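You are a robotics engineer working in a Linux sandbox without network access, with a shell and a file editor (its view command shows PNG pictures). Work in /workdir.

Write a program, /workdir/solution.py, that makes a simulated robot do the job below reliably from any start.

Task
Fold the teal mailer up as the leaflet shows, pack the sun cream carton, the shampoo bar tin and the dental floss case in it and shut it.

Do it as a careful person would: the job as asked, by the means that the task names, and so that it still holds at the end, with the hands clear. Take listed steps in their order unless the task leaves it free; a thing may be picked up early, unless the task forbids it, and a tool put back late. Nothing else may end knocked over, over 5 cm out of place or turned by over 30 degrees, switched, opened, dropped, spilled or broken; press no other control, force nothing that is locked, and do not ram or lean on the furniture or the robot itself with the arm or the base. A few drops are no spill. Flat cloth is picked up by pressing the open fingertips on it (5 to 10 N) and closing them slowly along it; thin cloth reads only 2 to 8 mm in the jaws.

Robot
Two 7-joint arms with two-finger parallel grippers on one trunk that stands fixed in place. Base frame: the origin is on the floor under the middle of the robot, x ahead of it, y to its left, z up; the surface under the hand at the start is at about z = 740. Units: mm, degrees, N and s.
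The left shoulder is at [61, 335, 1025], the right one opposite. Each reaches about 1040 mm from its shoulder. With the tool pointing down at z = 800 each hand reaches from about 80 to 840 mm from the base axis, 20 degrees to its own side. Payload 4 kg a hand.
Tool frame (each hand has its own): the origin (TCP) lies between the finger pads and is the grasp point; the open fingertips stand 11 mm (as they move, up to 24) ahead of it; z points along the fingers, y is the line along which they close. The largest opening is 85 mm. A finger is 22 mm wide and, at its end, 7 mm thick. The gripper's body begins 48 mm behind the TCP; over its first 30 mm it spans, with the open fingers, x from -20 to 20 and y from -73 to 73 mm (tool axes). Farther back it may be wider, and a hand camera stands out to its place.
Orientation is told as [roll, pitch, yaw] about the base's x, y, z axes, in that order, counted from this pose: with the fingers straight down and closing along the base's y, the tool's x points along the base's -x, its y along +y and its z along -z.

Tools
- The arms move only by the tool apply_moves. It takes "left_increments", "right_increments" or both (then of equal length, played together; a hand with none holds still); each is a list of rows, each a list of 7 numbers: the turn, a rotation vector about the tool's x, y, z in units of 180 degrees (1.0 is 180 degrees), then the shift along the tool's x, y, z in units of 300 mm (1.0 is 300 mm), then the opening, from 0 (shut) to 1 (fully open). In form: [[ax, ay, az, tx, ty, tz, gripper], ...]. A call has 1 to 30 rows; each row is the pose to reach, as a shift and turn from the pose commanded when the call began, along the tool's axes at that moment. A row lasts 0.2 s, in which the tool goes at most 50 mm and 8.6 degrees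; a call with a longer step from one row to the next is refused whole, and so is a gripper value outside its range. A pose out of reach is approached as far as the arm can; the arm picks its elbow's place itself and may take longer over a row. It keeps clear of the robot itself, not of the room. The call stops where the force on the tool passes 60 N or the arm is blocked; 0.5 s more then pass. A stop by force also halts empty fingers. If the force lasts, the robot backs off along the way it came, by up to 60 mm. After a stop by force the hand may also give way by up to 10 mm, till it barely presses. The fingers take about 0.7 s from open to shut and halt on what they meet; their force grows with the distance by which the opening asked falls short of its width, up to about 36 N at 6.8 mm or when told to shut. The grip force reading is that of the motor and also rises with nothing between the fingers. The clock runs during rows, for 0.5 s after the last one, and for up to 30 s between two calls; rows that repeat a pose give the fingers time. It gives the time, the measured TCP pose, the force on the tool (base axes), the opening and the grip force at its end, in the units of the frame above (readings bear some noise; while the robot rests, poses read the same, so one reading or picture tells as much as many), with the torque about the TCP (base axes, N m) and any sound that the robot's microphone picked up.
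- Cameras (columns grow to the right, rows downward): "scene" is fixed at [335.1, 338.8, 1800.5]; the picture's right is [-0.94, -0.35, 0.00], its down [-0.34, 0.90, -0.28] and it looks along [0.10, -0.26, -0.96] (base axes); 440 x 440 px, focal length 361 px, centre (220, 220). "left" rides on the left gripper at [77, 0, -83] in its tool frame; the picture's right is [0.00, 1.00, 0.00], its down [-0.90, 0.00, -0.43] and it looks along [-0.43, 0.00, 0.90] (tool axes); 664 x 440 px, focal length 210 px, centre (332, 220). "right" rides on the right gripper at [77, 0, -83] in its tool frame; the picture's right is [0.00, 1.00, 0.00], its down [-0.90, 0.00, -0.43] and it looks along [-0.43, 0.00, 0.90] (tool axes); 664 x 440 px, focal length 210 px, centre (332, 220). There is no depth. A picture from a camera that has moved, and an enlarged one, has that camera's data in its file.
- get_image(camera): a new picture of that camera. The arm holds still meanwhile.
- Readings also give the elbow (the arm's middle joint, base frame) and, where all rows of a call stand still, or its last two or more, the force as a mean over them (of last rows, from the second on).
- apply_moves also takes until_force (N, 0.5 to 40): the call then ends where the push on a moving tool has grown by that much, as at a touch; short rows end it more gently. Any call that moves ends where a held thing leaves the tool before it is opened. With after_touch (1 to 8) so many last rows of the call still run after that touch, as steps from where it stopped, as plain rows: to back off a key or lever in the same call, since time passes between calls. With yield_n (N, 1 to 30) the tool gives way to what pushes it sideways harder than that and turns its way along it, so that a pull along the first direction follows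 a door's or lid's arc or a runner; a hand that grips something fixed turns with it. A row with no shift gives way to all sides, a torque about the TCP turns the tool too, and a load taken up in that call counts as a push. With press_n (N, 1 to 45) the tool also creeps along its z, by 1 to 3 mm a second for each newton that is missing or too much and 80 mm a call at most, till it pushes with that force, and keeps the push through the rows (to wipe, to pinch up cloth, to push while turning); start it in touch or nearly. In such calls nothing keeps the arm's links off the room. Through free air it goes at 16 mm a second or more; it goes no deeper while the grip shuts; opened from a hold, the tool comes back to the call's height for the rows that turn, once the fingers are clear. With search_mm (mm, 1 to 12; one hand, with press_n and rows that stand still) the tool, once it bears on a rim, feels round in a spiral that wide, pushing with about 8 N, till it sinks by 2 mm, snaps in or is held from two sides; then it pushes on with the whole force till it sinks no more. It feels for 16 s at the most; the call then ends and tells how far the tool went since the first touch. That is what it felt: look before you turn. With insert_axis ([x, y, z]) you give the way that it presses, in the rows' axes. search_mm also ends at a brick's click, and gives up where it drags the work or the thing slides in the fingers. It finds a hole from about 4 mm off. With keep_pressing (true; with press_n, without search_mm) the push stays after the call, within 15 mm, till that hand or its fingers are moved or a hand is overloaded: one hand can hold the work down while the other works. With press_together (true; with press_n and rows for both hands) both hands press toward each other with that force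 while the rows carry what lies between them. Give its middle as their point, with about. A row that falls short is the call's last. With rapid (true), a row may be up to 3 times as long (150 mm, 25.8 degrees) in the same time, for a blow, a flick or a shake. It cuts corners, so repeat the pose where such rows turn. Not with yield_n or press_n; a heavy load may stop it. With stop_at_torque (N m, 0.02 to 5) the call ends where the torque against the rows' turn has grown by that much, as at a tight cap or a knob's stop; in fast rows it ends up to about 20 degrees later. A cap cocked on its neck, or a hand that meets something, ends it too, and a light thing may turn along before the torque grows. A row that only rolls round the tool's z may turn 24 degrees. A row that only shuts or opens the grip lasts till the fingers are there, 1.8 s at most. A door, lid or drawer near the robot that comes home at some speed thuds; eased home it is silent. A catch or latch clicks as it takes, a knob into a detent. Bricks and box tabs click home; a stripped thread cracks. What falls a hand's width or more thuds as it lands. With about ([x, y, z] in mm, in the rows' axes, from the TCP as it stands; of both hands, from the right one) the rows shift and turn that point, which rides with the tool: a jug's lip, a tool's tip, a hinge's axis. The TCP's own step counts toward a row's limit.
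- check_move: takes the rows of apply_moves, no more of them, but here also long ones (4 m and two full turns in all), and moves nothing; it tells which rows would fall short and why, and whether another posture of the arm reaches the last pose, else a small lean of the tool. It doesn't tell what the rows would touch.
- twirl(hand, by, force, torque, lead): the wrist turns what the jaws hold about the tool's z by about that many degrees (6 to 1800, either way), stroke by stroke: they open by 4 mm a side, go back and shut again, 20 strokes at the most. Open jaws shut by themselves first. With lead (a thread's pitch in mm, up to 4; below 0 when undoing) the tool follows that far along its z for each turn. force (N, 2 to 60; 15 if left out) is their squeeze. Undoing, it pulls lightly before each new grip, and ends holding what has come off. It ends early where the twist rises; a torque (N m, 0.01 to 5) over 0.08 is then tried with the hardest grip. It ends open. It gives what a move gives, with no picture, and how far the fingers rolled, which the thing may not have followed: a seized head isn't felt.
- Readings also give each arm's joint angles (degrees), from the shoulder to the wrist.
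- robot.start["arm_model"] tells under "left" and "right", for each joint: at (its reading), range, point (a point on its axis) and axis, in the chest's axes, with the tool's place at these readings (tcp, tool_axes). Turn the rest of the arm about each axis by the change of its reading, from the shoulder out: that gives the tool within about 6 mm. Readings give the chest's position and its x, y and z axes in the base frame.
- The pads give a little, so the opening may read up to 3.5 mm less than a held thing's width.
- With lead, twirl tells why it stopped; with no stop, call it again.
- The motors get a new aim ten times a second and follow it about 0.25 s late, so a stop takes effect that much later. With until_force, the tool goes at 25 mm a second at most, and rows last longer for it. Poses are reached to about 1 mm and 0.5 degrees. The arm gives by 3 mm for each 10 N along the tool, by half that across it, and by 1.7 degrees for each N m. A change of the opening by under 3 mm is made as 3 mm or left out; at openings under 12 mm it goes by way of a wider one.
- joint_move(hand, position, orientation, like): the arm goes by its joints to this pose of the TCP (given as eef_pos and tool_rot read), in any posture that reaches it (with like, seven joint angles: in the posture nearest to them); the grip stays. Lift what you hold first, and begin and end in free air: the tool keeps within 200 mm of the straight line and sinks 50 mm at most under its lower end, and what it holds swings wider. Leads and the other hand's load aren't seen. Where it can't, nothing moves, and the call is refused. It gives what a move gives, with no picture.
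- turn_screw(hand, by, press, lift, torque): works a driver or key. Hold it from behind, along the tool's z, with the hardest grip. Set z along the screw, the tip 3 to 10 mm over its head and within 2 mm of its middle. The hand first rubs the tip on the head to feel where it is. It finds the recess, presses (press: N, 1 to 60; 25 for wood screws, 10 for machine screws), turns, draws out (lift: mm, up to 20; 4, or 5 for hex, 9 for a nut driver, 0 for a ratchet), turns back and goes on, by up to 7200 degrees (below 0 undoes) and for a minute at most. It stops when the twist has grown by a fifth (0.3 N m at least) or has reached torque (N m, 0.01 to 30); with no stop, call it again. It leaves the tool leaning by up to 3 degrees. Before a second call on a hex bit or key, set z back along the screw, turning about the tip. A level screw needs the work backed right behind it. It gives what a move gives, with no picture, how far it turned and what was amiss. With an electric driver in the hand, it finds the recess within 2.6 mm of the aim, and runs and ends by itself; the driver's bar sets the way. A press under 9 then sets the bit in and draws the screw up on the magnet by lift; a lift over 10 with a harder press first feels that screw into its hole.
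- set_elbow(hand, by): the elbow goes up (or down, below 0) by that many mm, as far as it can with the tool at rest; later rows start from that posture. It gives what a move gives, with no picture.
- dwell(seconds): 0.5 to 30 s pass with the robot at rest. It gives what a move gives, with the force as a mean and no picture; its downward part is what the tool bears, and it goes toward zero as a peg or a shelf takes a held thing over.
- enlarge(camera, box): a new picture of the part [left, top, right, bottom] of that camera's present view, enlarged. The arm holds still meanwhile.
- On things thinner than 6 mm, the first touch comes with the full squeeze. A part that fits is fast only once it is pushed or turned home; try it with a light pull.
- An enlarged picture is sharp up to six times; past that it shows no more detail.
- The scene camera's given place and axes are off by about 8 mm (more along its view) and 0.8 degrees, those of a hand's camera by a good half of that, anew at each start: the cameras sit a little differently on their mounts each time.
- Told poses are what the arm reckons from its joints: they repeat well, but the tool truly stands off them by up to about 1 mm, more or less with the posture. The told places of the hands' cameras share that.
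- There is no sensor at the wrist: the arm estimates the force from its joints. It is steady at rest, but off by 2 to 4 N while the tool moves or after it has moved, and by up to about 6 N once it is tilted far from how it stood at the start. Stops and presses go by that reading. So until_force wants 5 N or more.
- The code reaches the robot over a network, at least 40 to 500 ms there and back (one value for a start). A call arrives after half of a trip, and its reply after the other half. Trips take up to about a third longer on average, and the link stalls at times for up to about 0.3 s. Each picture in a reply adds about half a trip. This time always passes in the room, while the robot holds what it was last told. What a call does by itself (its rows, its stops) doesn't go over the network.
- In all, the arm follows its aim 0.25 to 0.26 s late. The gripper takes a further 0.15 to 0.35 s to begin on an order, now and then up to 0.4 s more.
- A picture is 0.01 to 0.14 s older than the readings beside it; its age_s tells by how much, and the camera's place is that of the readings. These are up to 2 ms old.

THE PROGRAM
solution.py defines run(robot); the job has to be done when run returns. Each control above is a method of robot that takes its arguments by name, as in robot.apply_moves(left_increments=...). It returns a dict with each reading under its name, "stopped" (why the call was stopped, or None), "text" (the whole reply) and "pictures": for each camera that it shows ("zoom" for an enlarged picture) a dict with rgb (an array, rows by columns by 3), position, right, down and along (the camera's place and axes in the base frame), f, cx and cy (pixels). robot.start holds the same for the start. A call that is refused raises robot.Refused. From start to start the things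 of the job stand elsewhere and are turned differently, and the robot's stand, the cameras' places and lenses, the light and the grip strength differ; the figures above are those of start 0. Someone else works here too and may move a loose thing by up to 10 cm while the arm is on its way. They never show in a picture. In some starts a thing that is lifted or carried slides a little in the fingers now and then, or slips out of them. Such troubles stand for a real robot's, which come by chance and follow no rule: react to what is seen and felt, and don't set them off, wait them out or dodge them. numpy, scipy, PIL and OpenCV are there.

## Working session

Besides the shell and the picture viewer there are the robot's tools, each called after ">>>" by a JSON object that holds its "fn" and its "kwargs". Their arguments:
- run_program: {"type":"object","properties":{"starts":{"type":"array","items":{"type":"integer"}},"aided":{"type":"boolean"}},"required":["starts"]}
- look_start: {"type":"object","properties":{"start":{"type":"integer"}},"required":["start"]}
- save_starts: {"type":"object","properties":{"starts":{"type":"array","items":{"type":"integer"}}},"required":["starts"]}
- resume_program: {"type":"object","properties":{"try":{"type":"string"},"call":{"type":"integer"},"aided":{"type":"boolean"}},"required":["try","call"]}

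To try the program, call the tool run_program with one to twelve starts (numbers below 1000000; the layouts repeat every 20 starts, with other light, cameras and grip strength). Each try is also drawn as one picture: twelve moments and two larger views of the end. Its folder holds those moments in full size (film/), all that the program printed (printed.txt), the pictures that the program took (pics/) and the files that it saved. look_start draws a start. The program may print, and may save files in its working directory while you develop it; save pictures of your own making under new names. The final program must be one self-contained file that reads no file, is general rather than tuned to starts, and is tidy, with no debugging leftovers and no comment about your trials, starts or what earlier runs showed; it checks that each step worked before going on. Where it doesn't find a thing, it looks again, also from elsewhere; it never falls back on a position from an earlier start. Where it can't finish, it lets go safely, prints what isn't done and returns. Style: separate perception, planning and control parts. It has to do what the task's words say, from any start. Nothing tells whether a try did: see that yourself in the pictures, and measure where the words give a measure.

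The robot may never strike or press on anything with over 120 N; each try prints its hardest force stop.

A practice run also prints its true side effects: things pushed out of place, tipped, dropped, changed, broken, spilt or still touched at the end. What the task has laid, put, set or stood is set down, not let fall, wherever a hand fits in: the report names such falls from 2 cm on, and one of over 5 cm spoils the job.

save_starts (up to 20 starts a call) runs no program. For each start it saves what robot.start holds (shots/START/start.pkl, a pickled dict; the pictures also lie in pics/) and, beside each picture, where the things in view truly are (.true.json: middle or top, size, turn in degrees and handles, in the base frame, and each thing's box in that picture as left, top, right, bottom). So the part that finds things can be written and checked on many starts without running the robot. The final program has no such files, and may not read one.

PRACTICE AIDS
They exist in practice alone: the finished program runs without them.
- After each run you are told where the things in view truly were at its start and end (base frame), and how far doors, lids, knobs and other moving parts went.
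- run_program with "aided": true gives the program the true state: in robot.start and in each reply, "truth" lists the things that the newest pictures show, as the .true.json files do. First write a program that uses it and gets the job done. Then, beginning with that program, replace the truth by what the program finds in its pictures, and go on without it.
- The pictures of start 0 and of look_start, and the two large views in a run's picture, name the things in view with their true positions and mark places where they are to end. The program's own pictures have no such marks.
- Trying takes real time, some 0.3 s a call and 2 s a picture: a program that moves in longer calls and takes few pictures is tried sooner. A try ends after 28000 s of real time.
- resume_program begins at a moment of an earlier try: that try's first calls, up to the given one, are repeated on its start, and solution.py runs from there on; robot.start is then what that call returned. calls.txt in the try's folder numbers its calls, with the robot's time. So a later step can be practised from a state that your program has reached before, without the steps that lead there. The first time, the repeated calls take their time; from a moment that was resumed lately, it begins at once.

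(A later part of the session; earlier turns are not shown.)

```bash
cd /workdir/src; cat b_perception.py
```

```text
# ======================================================================================
# Perception: models are fitted to the outlines of coloured patches in the hands' pictures
# ======================================================================================

COARSE = 4   # pixels to a cell in the coarse search


class View:
    """A picture, white-balanced on the table, with the robot's own parts masked out."""

    def __init__(self, picture, side, robot_balls, mount_error):
        self.side = side
        self.focal, self.centre = picture["f"], np.array([picture["cx"], picture["cy"]]) - 0.5
        axes = np.column_stack([picture["right"], picture["down"], picture["along"]])
        self.told = pose(Rotation.from_matrix(axes).as_matrix(), picture["position"])
        self.remount(mount_error)
        rgb = cv2.GaussianBlur(np.asarray(picture["rgb"], np.float32), (0, 0), 0.7)
        self.size = np.array(rgb.shape[1::-1])
        self.free = self._free_of(robot_balls)
        self.rgb = rgb / self._table_colour(rgb)
        mask, strength = teal(*np.moveaxis(self.rgb, 2, 0))
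        self.teal, self.teal_strength = mask.astype(np.uint8), np.maximum(strength, 0)
        self.votes = cv2.resize((2.0 * self.teal - 1) * self.free, tuple(self.size // COARSE),
                                interpolation=cv2.INTER_AREA)

    def remount(self, error):
        """Correct the camera's told pose by a turn (3 angles) and a shift in its own axes."""
        self.camera = self.told @ pose(Rotation.from_rotvec(error[:3], degrees=True).as_matrix(), error[3:])
        self._to_camera = inverse(self.camera)

    def project(self, points):
        local = apply(self._to_camera, points)
        return self.centre + self.focal * local[..., :2] / np.maximum(local[..., 2:], 10.0)

    def on_plane(self, pixels, z):
        """Where the rays of these pixels meet a level plane."""
        flat = (np.asarray(pixels, float) - self.centre) / self.focal
        rays = np.concatenate([flat, np.ones_like(flat[..., :1])], axis=-1) @ self.camera[:3, :3].T
        return self.camera[:3, 3] + rays * (z - self.camera[2, 3]) / np.minimum(rays[..., 2:], -0.05)

    def _free_of(self, balls):
        free = np.ones(self.size[::-1], np.uint8)
        directions = np.array([[cos(a) * cos(b), sin(a) * cos(b), sin(b)]
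                               for a in range(0, 360, 45) for b in (-80, -40, 0, 40, 80)])
        for ball in balls:
            centre, radius = ball[:3], ball[3]
            if apply(self._to_camera, centre)[2] > radius:
                hull = cv2.convexHull(self.project(centre + radius * directions).astype(np.int32))
                cv2.fillConvexPoly(free, hull, 0)
        return cv2.erode(free, np.ones((7, 7), np.uint8))

    def _table_colour(self, rgb):
        pixels = rgb[self.free > 0][::5]
        top = pixels.max(axis=1)
        grey = pixels[(top - pixels.min(axis=1) < 0.33 * top) & (top > 0.4 * np.percentile(top, 95))]
        return np.median(grey if len(grey) > 100 else pixels, axis=0)


def sample(image, pixels):
    """Bilinear samples at an (n, m, 2) array of pixels; zero outside the picture."""
    return cv2.remap(image.astype(np.float32), pixels.astype(np.float32), None, cv2.INTER_LINEAR)


def excess(a, b):
    return (a - b) / (a + b + 0.08)


def teal(r, g, b):
    """Which pixels are teal, and a measure of it that falls off evenly across their border."""
    return (excess(g, r) > 0.19) & (excess(b, r) > 0.15), g - r


def patches(mask, least):
    """The outer contours of a mask's patches that cover at least so many pixels."""
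    contours, _ = cv2.findContours(mask.astype(np.uint8), cv2.RETR_EXTERNAL, cv2.CHAIN_APPROX_NONE)
    return [contour[:, 0] for contour in contours if cv2.contourArea(contour) >= least]


# ---- The mailer -----------------------------------------------------------------------

class Silhouette:
    """Both teal faces of every panel, with points along their borders."""

    def __init__(self, spacing=7.0):
        faces = [(index, np.array([(u, v, w) for u, v in panel.outline], float), normal)
                 for index, panel in enumerate(PANELS.values()) for w, normal in ((0, -W), (CARD, W))]
        self.panel = np.array([index for index, _, _ in faces])
        self.normals = np.array([normal for _, _, normal in faces])
        longest = max(len(corners) for _, corners, _ in faces)
        self.corners = np.array([np.pad(c, ((0, longest - len(c)), (0, 0)), "edge") for _, c, _ in faces])
        border = []
        for face, (_, corners, normal) in enumerate(faces):
            for a, b in zip(corners, np.roll(corners, -1, axis=0)):
                outward = unit(np.cross(b - a, normal))
                outward *= np.sign(outward @ (a - corners.mean(axis=0)))
                count = max(1, round(np.linalg.norm(b - a) / spacing))
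                border += [(face, a + (b - a) * (k + 0.5) / count, unit(b - a), outward) for k in range(count)]
        self.border_face, self.border, self.tangent, self.outward = map(np.array, zip(*border))

    def places(self, state):
        """Each face's place in the base frame."""
        return (frame_of(state) @ np.array(list(folded(state).values())))[self.panel]

    def border_points(self, places, chosen=slice(None), offset=0.0):
        places = places[self.border_face[chosen]]
        return np.einsum("nij,nj->ni", places[:, :3, :3], self.border[chosen] + offset) + places[:, :3, 3]

    def draw(self, places, view, scale=1):
        """The mailer's mask in a view, and which faces look toward the camera."""
        corners = np.einsum("fij,fnj->fni", places[:, :3, :3], self.corners) + places[:, None, :3, 3]
        normals = np.einsum("fij,fj->fi", places[:, :3, :3], self.normals)
        facing = np.sum(normals * (view.camera[:3, 3] - corners[:, 0]), axis=1) > 0
        mask = np.zeros(view.size[::-1] // scale, np.uint8)
        for polygon in (((view.project(corners[facing]) + 0.5) / scale - 0.5) * 16).astype(np.int32):
            cv2.fillConvexPoly(mask, polygon, 1, shift=4)
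        return mask, facing


MAILER = Silhouette()
Outline = namedtuple("Outline", "view chosen normals found expected")


def find_outline(state, view, reach):
    """Pair points of the model's silhouette with the teal border within `reach` pixels."""
    places = MAILER.places(state)
    drawn, facing = MAILER.draw(places, view)
    chosen = np.flatnonzero(facing[MAILER.border_face])
    pixels, ahead, beyond = (view.project(MAILER.border_points(places, chosen, offset))
                             for offset in (0.0, MAILER.tangent[chosen], MAILER.outward[chosen]))
    normals = (ahead - pixels)[:, ::-1] * [1, -1]
    normals /= np.linalg.norm(normals, axis=1, keepdims=True) + 1e-9
    normals *= np.where(np.sum(normals * (beyond - pixels), axis=1) < 0, -1, 1)[:, None]

    def across(image, offsets):
        return sample(image, pixels[:, None] + offsets[..., None] * normals[:, None])

    clear = (across(drawn, np.array([2.0, 4.0, 6.0])).max(axis=1) < 0.3) \
        & (across(view.free, np.array([-5.0, 0.0, 5.0])).min(axis=1) > 0.9)
    offsets = np.arange(-reach, reach + 1.0)
    inside = across(view.teal, offsets) > 0.5
    steps = inside[:, :-1] & ~inside[:, 1:] & (across(view.free, offsets)[:, 1:] > 0.9)
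    middles = offsets[:-1] + 0.5
    near = middles[np.argmin(np.where(steps, np.abs(middles), np.inf), axis=1)]
    fine = near[:, None] + np.arange(-3.0, 3.1, 0.5)
    fall = np.maximum(-np.diff(across(view.teal_strength, fine), axis=1), 0) ** 2 + 1e-12
    border = np.sum(fall * (fine[:, 1:] - 0.25), axis=1) / fall.sum(axis=1)
    good = clear & steps.any(axis=1)
    return Outline(view, chosen[good], normals[good], (pixels + border[:, None] * normals)[good], clear.sum())


def outline_errors(state, outlines):
    places = MAILER.places(state)
    return np.concatenate([np.sum(o.normals * (o.view.project(MAILER.border_points(places, o.chosen)) - o.found), axis=1)
                           for o in outlines])


def robust_step(errors_at, values, prior, spread, scale):
    """One Gauss-Newton step that discounts errors beyond `scale` and keeps near a prior."""
    errors = errors_at(values)
    slopes = np.column_stack([(errors_at(values + 0.05 * e) - errors) / 0.05 for e in np.eye(len(values))])
    step = np.zeros(len(values))
    for _ in range(4):
        weights = 0.3 / (1 + ((errors + slopes @ step) / scale) ** 2) ** 2
        step = np.linalg.solve(slopes.T @ (slopes * weights[:, None]) + np.diag(spread ** -2.0),
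                               (prior - values) / spread ** 2 - slopes.T @ (weights * errors))
    return values + step


def support(state, views):
    """The share of the silhouette that lies on the teal border."""
    outlines = [find_outline(state, view, 4) for view in views]
    close = np.sum(np.abs(outline_errors(state, outlines)) < 1.6)
    return close / (sum(o.expected for o in outlines) + 8)


def refine(state, spreads, views, reaches=(12, 8, 5, 4, 3)):
    """Fit the values named in `spreads` to the outlines, each within about its spread."""
    names = list(spreads)
    prior = values = np.array([state.get(name, 0.0) for name in names], float)
    for reach in reaches:
        outlines = [find_outline({**state, **dict(zip(names, values))}, view, reach) for view in views]
        values = robust_step(lambda x: outline_errors({**state, **dict(zip(names, x))}, outlines),
                             values, prior, np.array(list(spreads.values()), float), reach / 2.5)
    return {**state, **dict(zip(names, values))}


def calibrate(state, views):
    """Fit the flat mailer's place together with both cameras' mounting errors."""
    def unpack(x):
        mounts = {LEFT: x[3:9], RIGHT: x[9:15]}
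        for view in views:
            view.remount(mounts[view.side])
        return {**state, "x": x[0], "y": x[1], "yaw": x[2]}, mounts

    prior = values = np.array([state["x"], state["y"], state["yaw"]] + [0.0] * 12)
    spread = np.array([50, 50, 20] + [0.4, 0.4, 0.4, 4, 4, 4] * 2)
    for reach in (12, 8, 6, 4, 3, 3):
        outlines = [find_outline(unpack(values)[0], view, reach) for view in views]
        values = robust_step(lambda x: outline_errors(unpack(x)[0], outlines),
                             values, prior, spread, reach / 2.5)
    return unpack(values)


def overlap(state, views):
    """Teal cells that the model covers, less the others that it covers."""
    places = MAILER.places(state)
    return sum(view.votes[MAILER.draw(places, view, COARSE)[0] > 0].sum() for view in views)


def slide_into_place(state, views, strides=(32, 16, 8)):
    """Shift and turn the model, in ever shorter strides, while its overlap grows."""
    best = overlap(state, views)
    for stride in strides:
        for _ in range(8):
            trials = [{**state, name: state[name] + sign * size}
                      for name, size in (("x", stride), ("y", stride), ("yaw", stride / 3)) for sign in (1, -1)]
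            scores = [overlap(trial, views) for trial in trials]
            if max(scores) <= best:
                break
            best, state = max(scores), trials[int(np.argmax(scores))]
    return state


def swing_into_place(state, creases, views):
    """Give these creases the angles that overlap best, if they are clearly others.

    The first is tried against all the rest together, since one bend can make up for another; then each alone.
    """
    def sweep(trials):
        best = max(({**state, **trial} for trial in trials), key=lambda trial: overlap(trial, views))
        return best if overlap(best, views) > overlap(state, views) + 10 else state

    if len(creases) > 1:
        first, *rest = creases
        state = sweep({first: a, **dict.fromkeys(rest, b)} for a in range(0, 91, 15) for b in range(0, 91, 15))
    for name in creases:
        state = sweep({name: angle} for angle in range(-30, 121, 10))
    return state


def fit_mailer(state, views, doubtful=()):
    """The mailer's state and its support, starting from a guess; `doubtful` creases may be far off."""
    spreads = {"x": 30, "y": 30, "yaw": 10}
    spreads.update({name: 3 for name in PANELS if state.get(name)})
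    spreads.update({name: 8 for name in doubtful})
    near = refine(state, spreads, views)
    far = swing_into_place(slide_into_place(state, views), doubtful, views)
    starts = [swing_into_place(start, doubtful, views) for start in (near, slide_into_place(far, views))]
    fit = near
    for other in (refine(start, spreads, views) for start in starts):
        if support(other, views) > support(fit, views) + 0.01:
            fit = other
    for name in doubtful:   # a crease that the views do not show keeps its guessed angle
        guessed = {**fit, name: state.get(name, 0)}
        if abs(fit[name] - guessed[name]) > 15 and support(guessed, views) > support(fit, views) - 0.01:
            fit = guessed
    return fit, support(fit, views)


def find_mailer(state, views, doubtful=()):
    """Like fit_mailer, but from any place: starts at each view's largest teal patch."""
    starts = []
    for view in views:
        found = patches(view.teal & view.free, 1500)
        if found:
            middle = view.on_plane(max(found, key=cv2.contourArea), TABLE + 20).mean(axis=0)
            starts += [{**state, "x": middle[0] - 60 * cos(yaw), "y": middle[1] - 60 * sin(yaw), "yaw": float(yaw)}
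                       for yaw in range(-150, 181, 30)]
    if not starts:
        return state, 0.0
    starts.sort(key=lambda start: -overlap(start, views))
    rough = max((slide_into_place(start, views) for start in starts[:4]), key=lambda s: overlap(s, views))
    return fit_mailer(rough, views, doubtful)


def ear_angles(state, views):
    """The angles of those ears whose brown cut edge shows as a line across the teal."""
    hues = [excess(view.rgb[..., 1], view.rgb[..., 0]) for view in views]

    def contrast(name, angle):
        corners = np.array([(u, v, CARD / 2) for u, v in PANELS[name].outline[1:4]])
        edge = apply(frame_of(state) @ folded({**state, name: angle})[name], chain(corners, 10)[2:])
        total = 0.0
        for view, hue in zip(views, hues):
            pixels = view.project(edge)
            lines = pixels[:, None] + np.outer([-4, 0, 4], unit((pixels[-1] - pixels[0])[::-1] * [1, -1]))
            before, on, after = sample(hue, lines).T
            total += np.mean((np.minimum(before, after) - on) * (sample(view.free, lines).min(axis=1) > 0.9))
        return total

    showing = [ear for side in HAND for ear in ears(side) if state.get(ear) and state.get(wall(side)[0], 0) < 60]
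    best = {ear: max((contrast(ear, angle), angle) for angle in range(40, 125, 2)) for ear in showing}
    return {ear: angle for ear, (score, angle) in best.items() if score > 0.12}


def find_table_edge(views, y):
    """The x of the table's front edge near this y: where the grey top ends in something darker."""
    xs, found = np.arange(420.0, 150.0, -1.0), []
    lines = np.stack(np.broadcast_arrays(xs, y + np.arange(-400.0, 401.0, 10.0)[:, None], TABLE), axis=-1)
    for view in views:
        pixels = view.project(lines)
        for rgb, free in zip(sample(view.rgb, pixels), sample(view.free, pixels)):
            light = rgb.min(axis=1)
            grey = (light > 0.85 * rgb.max(axis=1)) & (light > 0.45)
            for i in np.flatnonzero(grey[12:-12] & (light[18:-6] < 0.6 * light[12:-12])) + 12:
                if grey[i - 12:i].all() and free[i - 12:i + 12].min() > 0.9 and rgb[i + 9, 1] < 0.7 * light[i]:
                    fall = np.maximum(-np.diff(light[i - 2:i + 12]), 0) ** 2
                    found.append(fall @ (xs[i - 2:i + 11] - 0.5) / fall.sum())
                    break
    found = np.array(found)
    agreeing = max((found[np.abs(found - x) < 4] for x in found), key=len, default=[])
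    return float(np.median(agreeing)) if len(agreeing) >= 20 else None


# ---- The things to pack ---------------------------------------------------------------

BOARD = 6.0   # height of the board's floor


def purple(r, g, b):
    return excess(b, g)


def orange(r, g, b):
    return excess(r, g) * (g > b)


def white(r, g, b):
    """Whiteness; the green band across the floss case, unlike larger teal patches, counts as white."""
    green = (excess(g, r) > 0.08).astype(np.uint8)
    _, labels, stats, _ = cv2.connectedComponentsWithStats(green)
    band = (green > 0) & (stats[labels, cv2.CC_STAT_AREA] < 1200)
    light = np.minimum(np.minimum(r, g), b)
    return np.where(band, cv2.dilate(light, np.ones((11, 11))), light)


# size: length, width, height; levels: thresholds on its colour; contrast: how far that stands out
Item = namedtuple("Item", "name size round colour levels contrast")
TIN = Item("shampoo bar tin", (53, 53, 19), True, purple, (0.08, 0.13, 0.18, 0.23), 0.12)
FLOSS = Item("dental floss case", (50, 44, 17), False, white, tuple(0.35 * 1.13 ** np.arange(14)), 0.14)
CARTON = Item("sun cream carton", (105, 36, 21), False, orange, (0.09, 0.12, 0.145, 0.17, 0.195, 0.22), 0.05)

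# centre: x, y; heading: of its long side; size: as it lies; floor: height of what it lies on
Sighting = namedtuple("Sighting", "centre heading size floor misfit")


def floor_height(colours):
    """The height of what a thing lies on, told by the colours around it."""
    r, g, b = colours.T
    if np.mean(teal(r, g, b)[0]) > 0.5:
        return CARD
    return BOARD if np.mean(excess(r, b) > 0.12) > 0.5 else 0.0


def sight_item(item, view):
    """All patches that have the item's colour and the size of one of its faces, best first."""
    strength = item.colour(*np.moveaxis(view.rgb, 2, 0))
    length, width, height = item.size
    ways_to_lie = ((length, width, height, 0.0), (length, height, width, 0.15), (width, height, length, 0.25))
    sightings = []
    for level in item.levels:
        mask = cv2.morphologyEx((strength > level).astype(np.uint8) & view.free, cv2.MORPH_OPEN, np.ones((3, 3)))
        for contour in patches(mask, 120):
            hull = cv2.convexHull(contour)[:, 0]
            if cv2.contourArea(hull) > 30000:
                continue
            inside = cv2.fillConvexPoly(np.zeros_like(mask), hull, 1)
            ring = cv2.dilate(inside, np.ones((11, 11))) > cv2.dilate(inside, np.ones((5, 5)))
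            if np.median(strength[inside > 0]) - np.median(strength[ring]) < item.contrast:
                continue
            floor = floor_height(view.rgb[ring])
            for *size, oddness in ways_to_lie:
                outline = view.on_plane(hull, TABLE + floor + size[2])[:, :2].astype(np.float32)
                centre, (a, b), angle = cv2.minAreaRect(outline)
                fill = cv2.contourArea(outline) / (a * b) / (np.pi / 4 if item.round and not oddness else 1)
                misfit = abs(np.log(max(a, b) / size[0])) + abs(np.log(min(a, b) / size[1])) + 2 * abs(1 - fill) + oddness
                sightings.append(Sighting(np.array(centre), angle + 90 * (b > a), tuple(size), floor, misfit))
    return sorted((s for s in sightings if s.misfit < 0.65), key=lambda s: s.misfit)


def outline_points(seen):
    """Points on a thing's top."""
    length, width, height = seen.size
    grid = [(a * length, b * width, seen.floor + height) for a in np.linspace(-0.45, 0.45, 9) for b in (-0.45, 0, 0.45)]
    return apply(on_table(*seen.centre, seen.heading), grid)


def covers_card(seen, view):
    """Whether something hides the teal card at this place; unlike its colour, that shows through glare."""
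    points = outline_points(seen._replace(size=(0.7 * seen.size[0], 0.7 * seen.size[1], seen.size[2])))
    return sample(view.teal, view.project(points)[None]).mean() < 0.45


class Eyes:
    """Takes pictures with the hands' cameras and keeps their calibration."""

    def __init__(self, arms):
        self.arms = arms
        self.mounts = {side: np.zeros(6) for side in HAND}

    def view(self, side):
        balls = []
        for arm in HAND:
            tool = self.arms.tool(arm)
            joints = [SHOULDER[arm], self.arms.read(arm, "elbow"), apply(tool, -WRIST * W)]
            balls += [gripper_balls(tool, self.arms.width(arm)), chain([(*p, 58) for p in joints], 8)]
        return View(self.arms.picture(side), side, np.vstack(balls), self.mounts[side])
```

```bash
cd /workdir/src; cat c_plan.py
```

```text
# ======================================================================================
# Planning: the hands' strokes, in the mailer's frame unless told otherwise
# ======================================================================================

Way = namedtuple("Way", "tool gap")   # the TCP's pose and the opening (None keeps it)
# paths: {side: waypoints}; step: mm a row at most; settle: rows to stand still at the end
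Stroke = namedtuple("Stroke", "paths step settle")


def stroke(side, path, step=30.0, settle=0):
    return Stroke({side: path}, step, settle)


def together(left, right, step=30.0, settle=0):
    return Stroke({LEFT: left, RIGHT: right}, step, settle)


def difference(start, end):
    """Shift and rotation vector (degrees) from one pose to another, in the first one's axes."""
    change = inverse(start) @ end
    return change[:3, 3], Rotation.from_matrix(change[:3, :3]).as_rotvec(degrees=True)


def between(start, end, share):
    offset, spin = difference(start.tool, end.tool)
    change = pose(Rotation.from_rotvec(spin * share, degrees=True).as_matrix(), offset * share)
    return Way(start.tool @ change, start.gap + (end.gap - start.gap) * share)


def moved(matrix, way):
    return Way(matrix @ way.tool, way.gap)


def raised(way, height):
    return moved(shift(0, 0, height), way)


def backed(way, distance):
    return Way(way.tool @ shift(0, 0, -distance), way.gap)


def opened(way, gap):
    return Way(way.tool, gap)


def pointing(along, camera):
    """Tool axes with the fingers along one direction and the camera toward another."""
    z = unit(along)
    x = unit(camera - z * (camera @ z))
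    return np.column_stack([x, np.cross(z, x), z])


def slanting(toward, degrees):
    """A direction that leans this far from straight down."""
    return unit(toward) * sin(degrees) - W * cos(degrees)


def heading(degrees):
    return np.array([cos(degrees), sin(degrees), 0])


def from_side(side, elevation):
    """The direction of fingers that come in from this side."""
    return slanting(-side * V, 90 - elevation)


def at(point, axes, gap):
    """The waypoint that has the TCP at a point."""
    return Way(pose(axes, point), gap)


def tips_at(point, axes, gap):
    """The waypoint that has a point midway between the fingertips."""
    return backed(at(point, axes, gap), tip_reach(gap))


def edge_at(point, axes, gap):
    """The waypoint that has the fingertips' corner away from the camera at a point."""
    return tips_at(HALF_FINGER * axes[:, 0] + point, axes, gap)


# ---- Where to look from (base frame) --------------------------------------------------

def lookout(x, y, height, toward, lean):
    """A waypoint above the table, with the fingers leaning toward the camera's heading."""
    axes = pointing(slanting(heading(toward), lean), slanting(heading(toward), lean + 90))
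    return at([x, y, TABLE + height], axes, OPEN)


HOME = {LEFT: lookout(450, 480, 260, -90, 45), RIGHT: lookout(450, -130, 260, 90, 45)}
HOME_POSTURE = {LEFT: [-68, 46, -48, 78, -7, 88, 116], RIGHT: [-43, 33, -59, 108, -22, 48, 95]}
SURVEY = {LEFT: [lookout(500, 270, 310, -150, 12), lookout(430, 190, 310, 20, 0)],
          RIGHT: [lookout(450, 70, 300, 150, 12), lookout(420, 60, 300, -20, 0)]}
ITEM_LOOKOUTS = [lookout(480, -230, 300, 90, 0), lookout(560, -60, 300, 150, 0), lookout(380, -330, 300, 30, 0)]


def beside(side, box):
    """Where an idle hand waits, with the mailer in view."""
    return lookout(np.clip(box["x"], 420, 480), np.clip(box["y"], 100, 310) + side * 250, 240, -side * 90, 50)


# ---- The front wall: its edge is slid out over the table's edge and lifted from below ---

NEAREST_EDGE = 194.0   # a finger that dips below the table any nearer would meet the robot's stand
LIFT_POINT = np.array([-FRONT_EDGE, -40, 0])


def overhanging_edge(table_edge):
    """The x at which the blank's front edge is wanted."""
    return max(NEAREST_EDGE + 2, table_edge - 26)


def dragged(box, table_edge):
    """The blank's state once it overhangs the table squarely."""
    return {**box, "x": overhanging_edge(table_edge) + FRONT_EDGE, "y": box["y"] + 55 * sin(box["yaw"]), "yaw": 0.0}


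def plan_drag(box, goal):
    """Push the flat blank along by the edges of its side panels (base frame)."""
    travel = {side: apply(frame_of(box), side * 215 * V)[0] - goal["x"] for side in HAND}

    def finger(side, elevation, share, u, w):
        behind = 1 if 0.87 * travel[side] + 0.13 * travel[-side] > 0 else -1
        way = edge_at([behind * u, side * 220, w], pointing(from_side(side, elevation), -side * V), 0)
        return moved(frame_between(box, goal, share), way)

    def wrist_room(side, elevation):
        return min(280, np.linalg.norm(apply(finger(side, elevation, 0, 85, 0).tool, -WRIST * W) - SHOULDER[side]))

    elevations = {side: max((76, 38), key=lambda elevation: wrist_room(side, elevation)) for side in HAND}

    def both(keys, step, settle=0):
        return Stroke({side: [finger(side, elevations[side], *key) for key in keys] for side in HAND}, step, settle)

    return [both([(0, 85, 80)], 45), both([(0, 85, 10)], 30), both([(0, 85, 0)], 4),
            both([(share, 68, 0) for share in np.linspace(0, 1, 11)], 12, settle=2),
            both([(1, 80, 4), (1, 80, 120)], 30)]


def pinning(height):
    """The left hand's place for pinning the floor down."""
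    return tips_at([45, -30, height], pointing(slanting([-1, -0.8, 0], 45), W), 0)


def plan_front(table_u):
    """Strokes that get ready, fold the front wall over and let it spring back."""
    def finger(u, w, lean=12):
        u = min(u, table_u - 3) if w < 2 else u
        return edge_at([u, LIFT_POINT[1], w], pointing(slanting(U, lean), -U), 0)

    def on_wall(angle):
        u, _, w = apply(folded({"front": angle})["front"], (-HALF_DEPTH - 52) * U)
        return finger(u, w, 0)

    lift = [(-143, 8), (-138, -20), (-130, -20), (-129, -8), (-128, 0), (-127, 2), (-122, 10), (-115, 20),
            (-105, 28), (-92, 35)]
    ready = [together([pinning(110), pinning(40)], [finger(-148, 130), finger(-148, 60)], 45),
             stroke(LEFT, [pinning(13)])]
    fold = [stroke(RIGHT, [finger(u, w) for u, w in lift], settle=1),
            stroke(RIGHT, [on_wall(angle) for angle in (90, 100, 110, 120, 130, 140, 148)], settle=2)]
    leave = [stroke(RIGHT, [on_wall(angle) for angle in range(148, 79, -10)] + [finger(-100, 55, 0), finger(-100, 150, 0)]),
             stroke(LEFT, [pinning(110)])]
    return ready, fold, leave


# ---- Holding the mailer by its front wall ---------------------------------------------

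FRONT_HINGE = np.array([-HALF_DEPTH, 0, CARD / 2])


def front_grasp(side):
    return at([-HALF_DEPTH, side * 48, 58], pointing(from_side(side, 68), -side * V), 51)


def tipping(side, degrees, pivot):
    """Tips this side of the mailer up, about a line `pivot` mm to the other side."""
    return turn(side * U, degrees, -side * pivot * V)


# ---- The back wall: tipping the blank frees a lid wing, by which the lid is swung over --

def plan_back(grasp, box):
    """Strokes that take the wing, fold the back wall over and let go; the right hand has `grasp`."""
    def holder(tip=0.0, give=0.0):
        return moved(tipping(LEFT, tip, 263) @ turn(V, -give, FRONT_HINGE), grasp)

    def on_wing(back, lid, wing=0.0, tip=0.0, gap=0.0):
        floor = tipping(LEFT, tip, 263) @ turn(V, 0.44 * tip, FRONT_HINGE)
        panel = folded({"back": back, "lid": lid, "left wing": wing})["left wing"]
        return moved(floor @ panel, at([213, 148, CARD / 2], pointing(-V, U), gap))

    def swing(keys, settle):
        return together([on_wing(back, lid, wing, tip) for back, lid, wing, tip, _ in keys],
                        [holder(tip, give) for _, _, _, tip, give in keys], settle=settle)

    # keys: angles of the back wall, lid and wing, the blank's tip and the front wall's give
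    phases = [[(40 * k, 8 * min(1, 3 * k), 10 * k, 18 * (1 - k), 0) for k in np.linspace(0, 1, 7)[1:]],
              [(back, 8 * (90 - back) / 50, 10 * (90 - back) / 50, 0, 0) for back in range(50, 91, 10)],
              [(back, 0.9 * (90 - back), 0, 0, (back - 90) / 4) for back in range(100, 131, 10)],
              [(back, 0.9 * (90 - back), 0, 0, 10) for back in (138, 145)]]
    begun = box.get("back", 0) + box.get("lid", 0) > 15
    tip = 0 if begun else 18
    wing = on_wing(box["back"], box["lid"], gap=60) if begun else on_wing(0, 0, tip=tip, gap=60)
    take = [stroke(LEFT, [raised(backed(wing, 70), 60)], 45), stroke(RIGHT, [holder(tip)], 10, settle=1),
            stroke(LEFT, [backed(wing, 70), wing])]
    fold = [swing(keys, 1) for keys in (phases[1:] if begun else phases)]
    last = on_wing(85, -25, gap=60)
    leave = [swing([(back, -25 - 0.41 * (back - 85), 0, 0, 0) for back in range(145, 84, -10)], 1),
             stroke(LEFT, [last], settle=2), stroke(LEFT, [backed(last, 80)])]
    return take, fold, leave


# ---- Ears and wings: one finger sweeps the flap round, then both crease it --------------

def plan_ear(side, end):
    """Fold in an ear of the back wall (end +1) or of the front wall (end -1)."""
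    def finger(inward, v, gap):
        axes = pointing(from_side(side, np.interp(v, [140, 150, 190], [15, 20, 30])), W)
        return tips_at([end * (HALF_DEPTH - inward + gap / 2), side * v, 40], axes, gap)

    def path(*points):
        return [finger(*point) for point in points]

    return [stroke(side, path((-48, 200, 85), (-48, 148, 85)), 45),
            stroke(side, path((-15, 148, 85), (15, 146, 85), (34, 131, 85), (44, 107, 85), (40, 84, 85), (33, 67, 70)), 15),
            stroke(side, path((24, 60, 36), (18, 60, 19.4)), 5, settle=3),
            stroke(side, path((24, 60, 36)), settle=2),
            stroke(side, path((33, 70, 70), (42, 86, 85), (46, 107, 85), (46, 190, 85)), 15)]


def plan_wing(side):
    lid = folded({"back": 89, "lid": -18})["lid"]
    axes = pointing([-sin(15), -side * cos(15), 0], U)

    def path(*points):
        return [moved(lid, tips_at([LID_CREASE + 62, side * (WING_CREASE + out), CARD / 2 + inward - gap / 2], axes, gap))
                for inward, out, gap in points]

    sweep = [(-10, 52, 85), (22, 48, 85), (42, 32, 85), (50, 4, 85)]
    return [stroke(side, path((-40, 120, 85), (-40, 52, 85)), 45),
            stroke(side, path(*sweep, (44, -21, 85), (35, -38, 70)), 15),
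            stroke(side, path((24, -43, 36), (12.7, -45, 14.2)), 5, settle=3),
            stroke(side, path((48, -43, 55), (48, 7, 57), (48, 85, 85)), 15)]


def plan_tuck(side):
    """Strokes that take the tuck flap by its end, and fold it over and let go."""
    def on_tuck(angle, gap=0.0):
        panel = folded({"back": 89, "lid": -22, "tuck": angle})["tuck"]
        return moved(panel, at([TUCK_CREASE + 45, side * 74, CARD / 2], pointing([-sin(35), -side * cos(35), 0], U), gap))

    take = [stroke(side, [backed(on_tuck(0, 60), 90), on_tuck(0, 60)], 45)]
    fold = [stroke(side, [on_tuck(angle) for angle in range(8, 113, 8)], settle=2),
            stroke(side, [on_tuck(angle) for angle in np.linspace(112, 60, 7)[1:]]),
            stroke(side, [on_tuck(60, 30)], settle=1), stroke(side, [backed(on_tuck(60, 30), 90)])]
    return take, fold


# ---- The side walls -------------------------------------------------------------------

WALL_U = -8.0   # where along a side wall the fingers work


def wall_finger(side, v, w, elevation, gap=0.0):
    """The waypoint that has the finger nearer to the floor's middle at v, w."""
    point = [WALL_U, side * (v + gap / 2 * sin(elevation)), w - gap / 2 * cos(elevation)]
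    return tips_at(point, pointing(from_side(side, elevation), U), gap)


def is_bent(side, box):
    """Whether a side panel has lost its stiffness at the wall's top."""
    return bool(sum(box.get(crease, 0) for crease in wall(side)[1:]) > 22)


def under_wall(side, angle, bent, gap=0.0):
    """The lower finger under a side panel that stands at this angle; a bent one is taken near its foot."""
    reach, elevation = 58 if bent else 123, max(25, angle - 40)
    v = HALF_WIDTH + reach * cos(angle) + 6 * sin(angle) - gap * sin(elevation)
    w = CARD / 2 + reach * sin(angle) - 6 * cos(angle) + gap * cos(elevation)
    return wall_finger(side, v, w, elevation, gap)


def raising(side, bent, gap=0.0):
    return [under_wall(side, angle, bent, gap) for angle in (35, 50, 65, 78, 90)]


def plan_crease_wall(side, grasp, bent):
    """The holding hand tips the mailer so that the fingers get under its side panel, which they raise and lower."""
    tip, height, elevation = (tipping(side, 10, 110), 45, 20) if side == LEFT else (tipping(side, 14, 263), 58, 25)
    under = [(270, height), (215, height)] + [(165, 0.7 * height)] * bent
    return [stroke(side, [wall_finger(side, 280, 130, 25), wall_finger(side, 295, 75, 25)], 45),
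            stroke(-side, [moved(tip, grasp)], 10),
            stroke(side, [wall_finger(side, v, w, elevation) for v, w in under]),
            stroke(-side, [grasp], 10),
            stroke(side, raising(side, bent), 15),
            stroke(side, raising(side, bent)[-2::-1] + [wall_finger(side, 290, 80, 25), wall_finger(side, 290, 170, 30)])]


def plan_steady_ears(side):
    """Strokes that draw the back wall upright by its ear and press both ears down, and that let go."""
    def on_ear(back, height, v=107):
        u, _, w = apply(folded({"back": back})["back"], [HALF_DEPTH + 67.4, 0, 33.5])
        return tips_at([u - 38, side * v, w + height], pointing(-W, -side * V), 76)

    press = [(66, 0), (72, -1.5), (78, -2), (83, -2), (87, -2)]
    return ([stroke(side, [on_ear(66, 90), on_ear(66, 8)], 45),
             stroke(side, [on_ear(*key) for key in press], 5, settle=2)],
            [stroke(side, [on_ear(87, -2, 103)], 2), stroke(side, [on_ear(87, 90, 103)])])


def plan_roll(side, bent):
    """One finger raises the creased wall and keeps it upright while the other rolls the inner wall in and down."""
    def path(*points):
        return [wall_finger(side, *point) for point in points]

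    gap, low = 60 * bent, wall_finger(side, 100, 7, 90, 10)
    take = [] if bent else path((88, 120, 55, 20), (74, 112, 60, 55))
    return [stroke(side, path((290, 170 + gap, 30, gap), (280, 70 + gap, 25, gap)) + [under_wall(side, 30, bent, gap)], 45),
            stroke(side, raising(side, bent, gap), 15),
            stroke(side, take, 10),
            stroke(side, path((62, 95, 66, 64), (57, 79, 70, 61)), 10),
            stroke(side, path((58, 64, 75, 56), (63, 52, 80, 49)), 6),
            stroke(side, path((74.5, 36, 85, 38), (74.5, 10, 85, 38)), 6),
            stroke(side, path((86, 8.5, 87, 25)), 5, settle=2),
            stroke(side, [opened(low, 0)], 4, settle=4),
            stroke(side, [opened(low, 42)], settle=3),
            stroke(side, path((84, 100, 90, 42)))]


def on_wall_top(side, u, height):
    """The shut fingers this far above a rolled wall, which they press until its tabs are home."""
    return tips_at([u, side * 104, 76 + height], pointing(-W, U), 0)


# ---- Packing --------------------------------------------------------------------------

PACKING_PLACE = {"x": 420.0, "y": 200.0, "yaw": 0.0}
PLACES = {TIN: (-23, 27), FLOSS: (31, 27), CARTON: (4, -38)}   # u, v on the mailer's floor
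PACKING_LEAN = 8.0    # keeps the wrist off the lid
CARRY_HEIGHT = 32.0   # clears the other things
OVER_WALL = 92.0


def item_grasp(centre, floor, camera, width, spare):
    """Fingers `spare` mm wider than a thing, their tips just above what it lies on."""
    axes = pointing(slanting(-heading(camera), PACKING_LEAN), heading(camera))
    return opened(tips_at([*centre, floor + 5], axes, width), width + spare)


def above(seen, camera, box):
    """A waypoint (base frame) that has the camera right over a thing, and clears the mailer's lid."""
    x, y = seen.centre - 77 * heading(camera)[:2]
    near_mailer = np.linalg.norm(seen.centre - [box["x"], box["y"]]) < 280
    return lookout(x, y, 280 if near_mailer else 170, camera, 0)


def over_mailer(box, aside=0.0):
    """A waypoint (base frame) that shows the inside of the mailer."""
    return lookout(box["x"] - 15, box["y"] - 60 + aside, 280, 90, 15)


def clearance(ways, obstacles):
    """The least room between the hand, at any of these waypoints, and these points."""
    balls = np.vstack([gripper_balls(*way) for way in ways])
    return np.min(KDTree(obstacles).query(balls[:, :3])[0] - balls[:, 3])


def route(start, goal, obstacles):
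    """A path (base frame) that clears these points: straight, round them by the right, or over them."""
    def aside(way):
        return moved(shift(0, min(0, obstacles[:, 1].min() - 150 - way.tool[1, 3]), 0), way)

    def aloft(way):
        return raised(way, max(0, obstacles[:, 2].max() + 50 - way.tool[2, 3]))

    def room(path):
        ways = [between(a, b, k / 12) for a, b in zip([start, *path], path) for k in range(1, 13)
                if not np.allclose(a.tool, b.tool)]
        return min(15, clearance([opened(way, OPEN) for way in ways[:-1] or [goal]], obstacles))

    return max([goal], [aside(start), aside(goal), goal], [aloft(start), aloft(goal), goal], key=room)


def choose_grasp(item, seen, obstacles):
    """The camera's heading and the width to grasp at which the hand best clears these points."""
    length, width, _ = seen.size
    if item.round and length == width:
        options = [(camera, width) for camera in range(0, 171, 15)]
    else:
        options = [(seen.heading, width)] + [(seen.heading + 90, length)] * (length < 60)
    options = [(wrap(camera - 90, 180) + 90, across) for camera, across in options]

    def merit(option):
        room = clearance([item_grasp(seen.centre, TABLE + seen.floor, *option, 20)], obstacles)
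        return min(room, 4) + 0.3 * option[1] - 0.02 * abs(option[0] - 120)

    return max(options, key=merit)


def plan_place(item, width):
    """Waypoints of a held thing: outside the mailer, above its place, and set down there."""
    u, v = PLACES[item]
    down = opened(item_grasp((u, v), CARD - 0.5, 180, width, 0), 0)
    outside = [moved(shift(0, out - v, height), down) for out, height in ((-260, CARRY_HEIGHT + BOARD), (-190, OVER_WALL))]
    return outside, raised(down, OVER_WALL), down


# ---- Shutting: the left hand closes the lid from behind, the right one guides the tuck in -

def on_lid(angle, slack=0.0, press=0.0, short=0.0):
    """One finger behind the back wall and the other on the lid."""
    upper = apply(folded({"back": 90, "lid": angle})["lid"], [LID_CREASE + 55, 0, press])
    span = upper - [68 + slack, 0, 45]
    gap, dive = min(np.linalg.norm(span), 84), max(10, np.degrees(np.arctan2(-span[0], span[2])))
    across = np.array([-sin(dive), 0, cos(dive)])
    return backed(tips_at(upper - across * gap / 2, pointing(slanting(-U, 90 - dive), -V), gap), short)


def plan_shut():
    """Strokes that shut the lid, and that leave."""
    def guide(u, w):
        return edge_at([u, 0, w], pointing(slanting(U, 75), W), 60)

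    def on_tuck(angle):
        u, _, w = apply(folded({"back": 90, "lid": 54, "tuck": angle})["tuck"], (TUCK_CREASE + 50) * U)
        return guide(u, w)

    shut = [together([raised(on_lid(-24, short=90), 80), on_lid(-24, short=90), on_lid(-24, short=15)],
                     [guide(-150, 130), guide(-130, 50), guide(-80, 40)], 45),
            stroke(RIGHT, [guide(-73.7, 40)], 5)]
    shut += [stroke(LEFT, [on_lid(angle, slack=3)], 8) for angle in (-10, 10, 25, 40, 54)]
    shut += [stroke(LEFT, [on_lid(55)], settle=1), stroke(RIGHT, [guide(-135, 50), guide(-135, 150), on_tuck(45)])]
    shut += [stroke(RIGHT, [on_tuck(angle)], 8) for angle in (70, 90, 110)]
    shut += [together([on_lid(angle)], [guide(u, w)], step) for angle, u, w, step
             in ((58, -55, 85, 5), (63, -56, 84, 3), (69, -62, 83, 3))]
    shut += [stroke(RIGHT, [guide(-110, 90), guide(-130, 130)]),
             stroke(LEFT, [on_lid(80, slack=2), on_lid(90, slack=2)], 5),
             stroke(LEFT, [on_lid(90, slack=2, press=5)], 3, settle=3)]
    return shut, [stroke(LEFT, [on_lid(90, slack=2, short=100)], 20)]
```

```bash
cd /workdir/src; cat d_control.py
```

```text
# ======================================================================================
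# Control
# ======================================================================================

class Mishap(Exception):
    """A step did not go as planned."""


class Arms:
    """Moves the two hands through waypoints."""

    ROWS_PER_CALL = 30
    TURN_PER_ROW = 8.0

    def __init__(self, robot):
        self.robot = robot
        self.reading = robot.start
        self.clicks = 0
        self.loaded = set()   # the hands that have something between their fingers
        self.aim = {side: Way(self.tool(side), min(OPEN, self.width(side))) for side in HAND}

    def read(self, side, name):
        return np.array(self.reading[f"{HAND[side]}_{name}"], float)

    def tool(self, side):
        rotation = Rotation.from_euler("xyz", self.read(side, "tool_rot"), degrees=True).as_matrix()
        return pose(rotation @ TOOL_AT_REST, self.read(side, "eef_pos"))

    def width(self, side):
        return float(self.read(side, "width"))

    def twisted(self, side):
        """Whether the arm has got into a posture that leaves its joints little room."""
        joints = self.read(side, "joint angles")
        return joints[5] < -15 or abs(joints[4]) > 100 or abs(joints[2]) > 100

    def picture(self, side):
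        return self.robot.get_image(camera=HAND[side])["pictures"][HAND[side]]

    def _note(self, reply):
        self.reading = reply
        self.clicks += str(reply.get("heard", "")).count("click")

    def resync(self, side):
        """Take the measured pose as the commanded one."""
        self.aim[side] = Way(self.tool(side), self.aim[side].gap)

    def wait(self, seconds):
        self._note(self.robot.dwell(seconds=seconds))

    def jump(self, side, way, like):
        """Go by the joints, through free air, into a posture near the given one."""
        rpy = Rotation.from_matrix(way.tool[:3, :3] @ TOOL_AT_REST).as_euler("xyz", degrees=True)
        self._note(self.robot.joint_move(hand=HAND[side], position=way.tool[:3, 3].tolist(),
                                         orientation=rpy.tolist(), like=list(like)))
        self.resync(side)

    def _rows(self, paths, step):
        """Cut paths of equally many waypoints into rows that are short enough to play."""
        rows, last = [], {side: self.aim[side] for side in paths}
        for ways in zip(*paths.values()):
            goals = {side: opened(way, last[side].gap if way.gap is None else way.gap) for side, way in zip(paths, ways)}
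            count = 1
            for side, goal in goals.items():
                offset, spin = difference(last[side].tool, goal.tool)
                count = max(count, np.linalg.norm(offset) / step, np.linalg.norm(spin) / self.TURN_PER_ROW)
            count = int(np.ceil(count))
            rows += [{side: between(last[side], goals[side], (k + 1) / count) for side in paths} for k in range(count)]
            last = goals
        return rows

    def _send(self, rows, **options):
        """One call; tells why it was stopped, if it was."""
        increments = {}
        for side in rows[0]:
            steps = [(*difference(self.aim[side].tool, row[side].tool), row[side].gap) for row in rows]
            increments[f"{HAND[side]}_increments"] = [
                [*(spin / 180).tolist(), *(offset / 300).tolist(), float(np.clip(gap / OPEN, 0, 1))]
                for offset, spin, gap in steps]
        self._note(self.robot.apply_moves(**increments, **options))
        self.aim.update(rows[-1])
        for side in rows[0]:
            offset, spin = difference(self.aim[side].tool, self.tool(side))
            yielding = 0.7 * np.linalg.norm(self.read(side, "wrist_force"))
            if self.reading["stopped"] or np.linalg.norm(offset) > 4 + yielding or np.linalg.norm(spin) > 4 + yielding:
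                self.resync(side)
        return self.reading["stopped"]

    def _follow(self, paths, step, settle, **options):
        rows = self._rows(paths, step)
        rows += rows[-1:] * settle
        while rows:
            batch, rows = rows[:self.ROWS_PER_CALL], rows[self.ROWS_PER_CALL:]
            stopped = self._send(batch, **options)
            if stopped:
                harmless = "left the tool" in stopped and not any(HAND[side] + " hand" in stopped for side in self.loaded)
                if not harmless:
                    raise Mishap(stopped)
                rows = batch[int(re.search(r"row (\d+)", stopped).group(1)):] + rows
            rows = self._rows({side: [row[side] for row in rows] for side in paths}, 49.0)

    def play(self, strokes, frame=np.eye(4), **options):
        """Play strokes that are given in this frame."""
        for paths, step, settle in strokes:
            self._follow({side: [moved(frame, way) for way in path] for side, path in paths.items()},
                         step, settle, **options)
            for side in set(paths) - self.loaded:
                self._check_empty(side)

    def _check_empty(self, side):
        if self.width(side) > self.aim[side].gap + 18:
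            self.wait(0.7)
        if self.width(side) > self.aim[side].gap + 18:
            raise Mishap(f"something is caught in the {HAND[side]} fingers")

    def go(self, side, way):
        self.play([stroke(side, [way], 45)])

    def grip(self, side, width):
        """Shut the fingers on something this wide; tells whether they have it."""
        self.loaded.add(side)
        self.play([stroke(side, [opened(self.aim[side], 0)], settle=2)])
        if not self.has(side, width):
            self.loaded.discard(side)
        return side in self.loaded

    def has(self, side, width):
        return max(1.5, width - 5) < self.width(side) < width + 4

    def let_go(self, side, gap):
        self.loaded.discard(side)
        self.play([stroke(side, [opened(self.aim[side], gap)], settle=2)])

    def push(self, side, way, newtons, step):
        """Go toward a waypoint until the force has grown by so much; tells whether it did."""
        try:
            self.play([stroke(side, [way], step)], until_force=newtons)
        except Mishap:
            return True
        return False

    def press_down(self, side, newtons):
        """Press straight down, and keep pressing until this hand is moved."""
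        down = self.aim[side].tool[:3, :3].T @ -W
        self._send([{side: self.aim[side]}] * 6, press_n=newtons, keep_pressing=True, insert_axis=down.tolist())
        self.resync(side)
```

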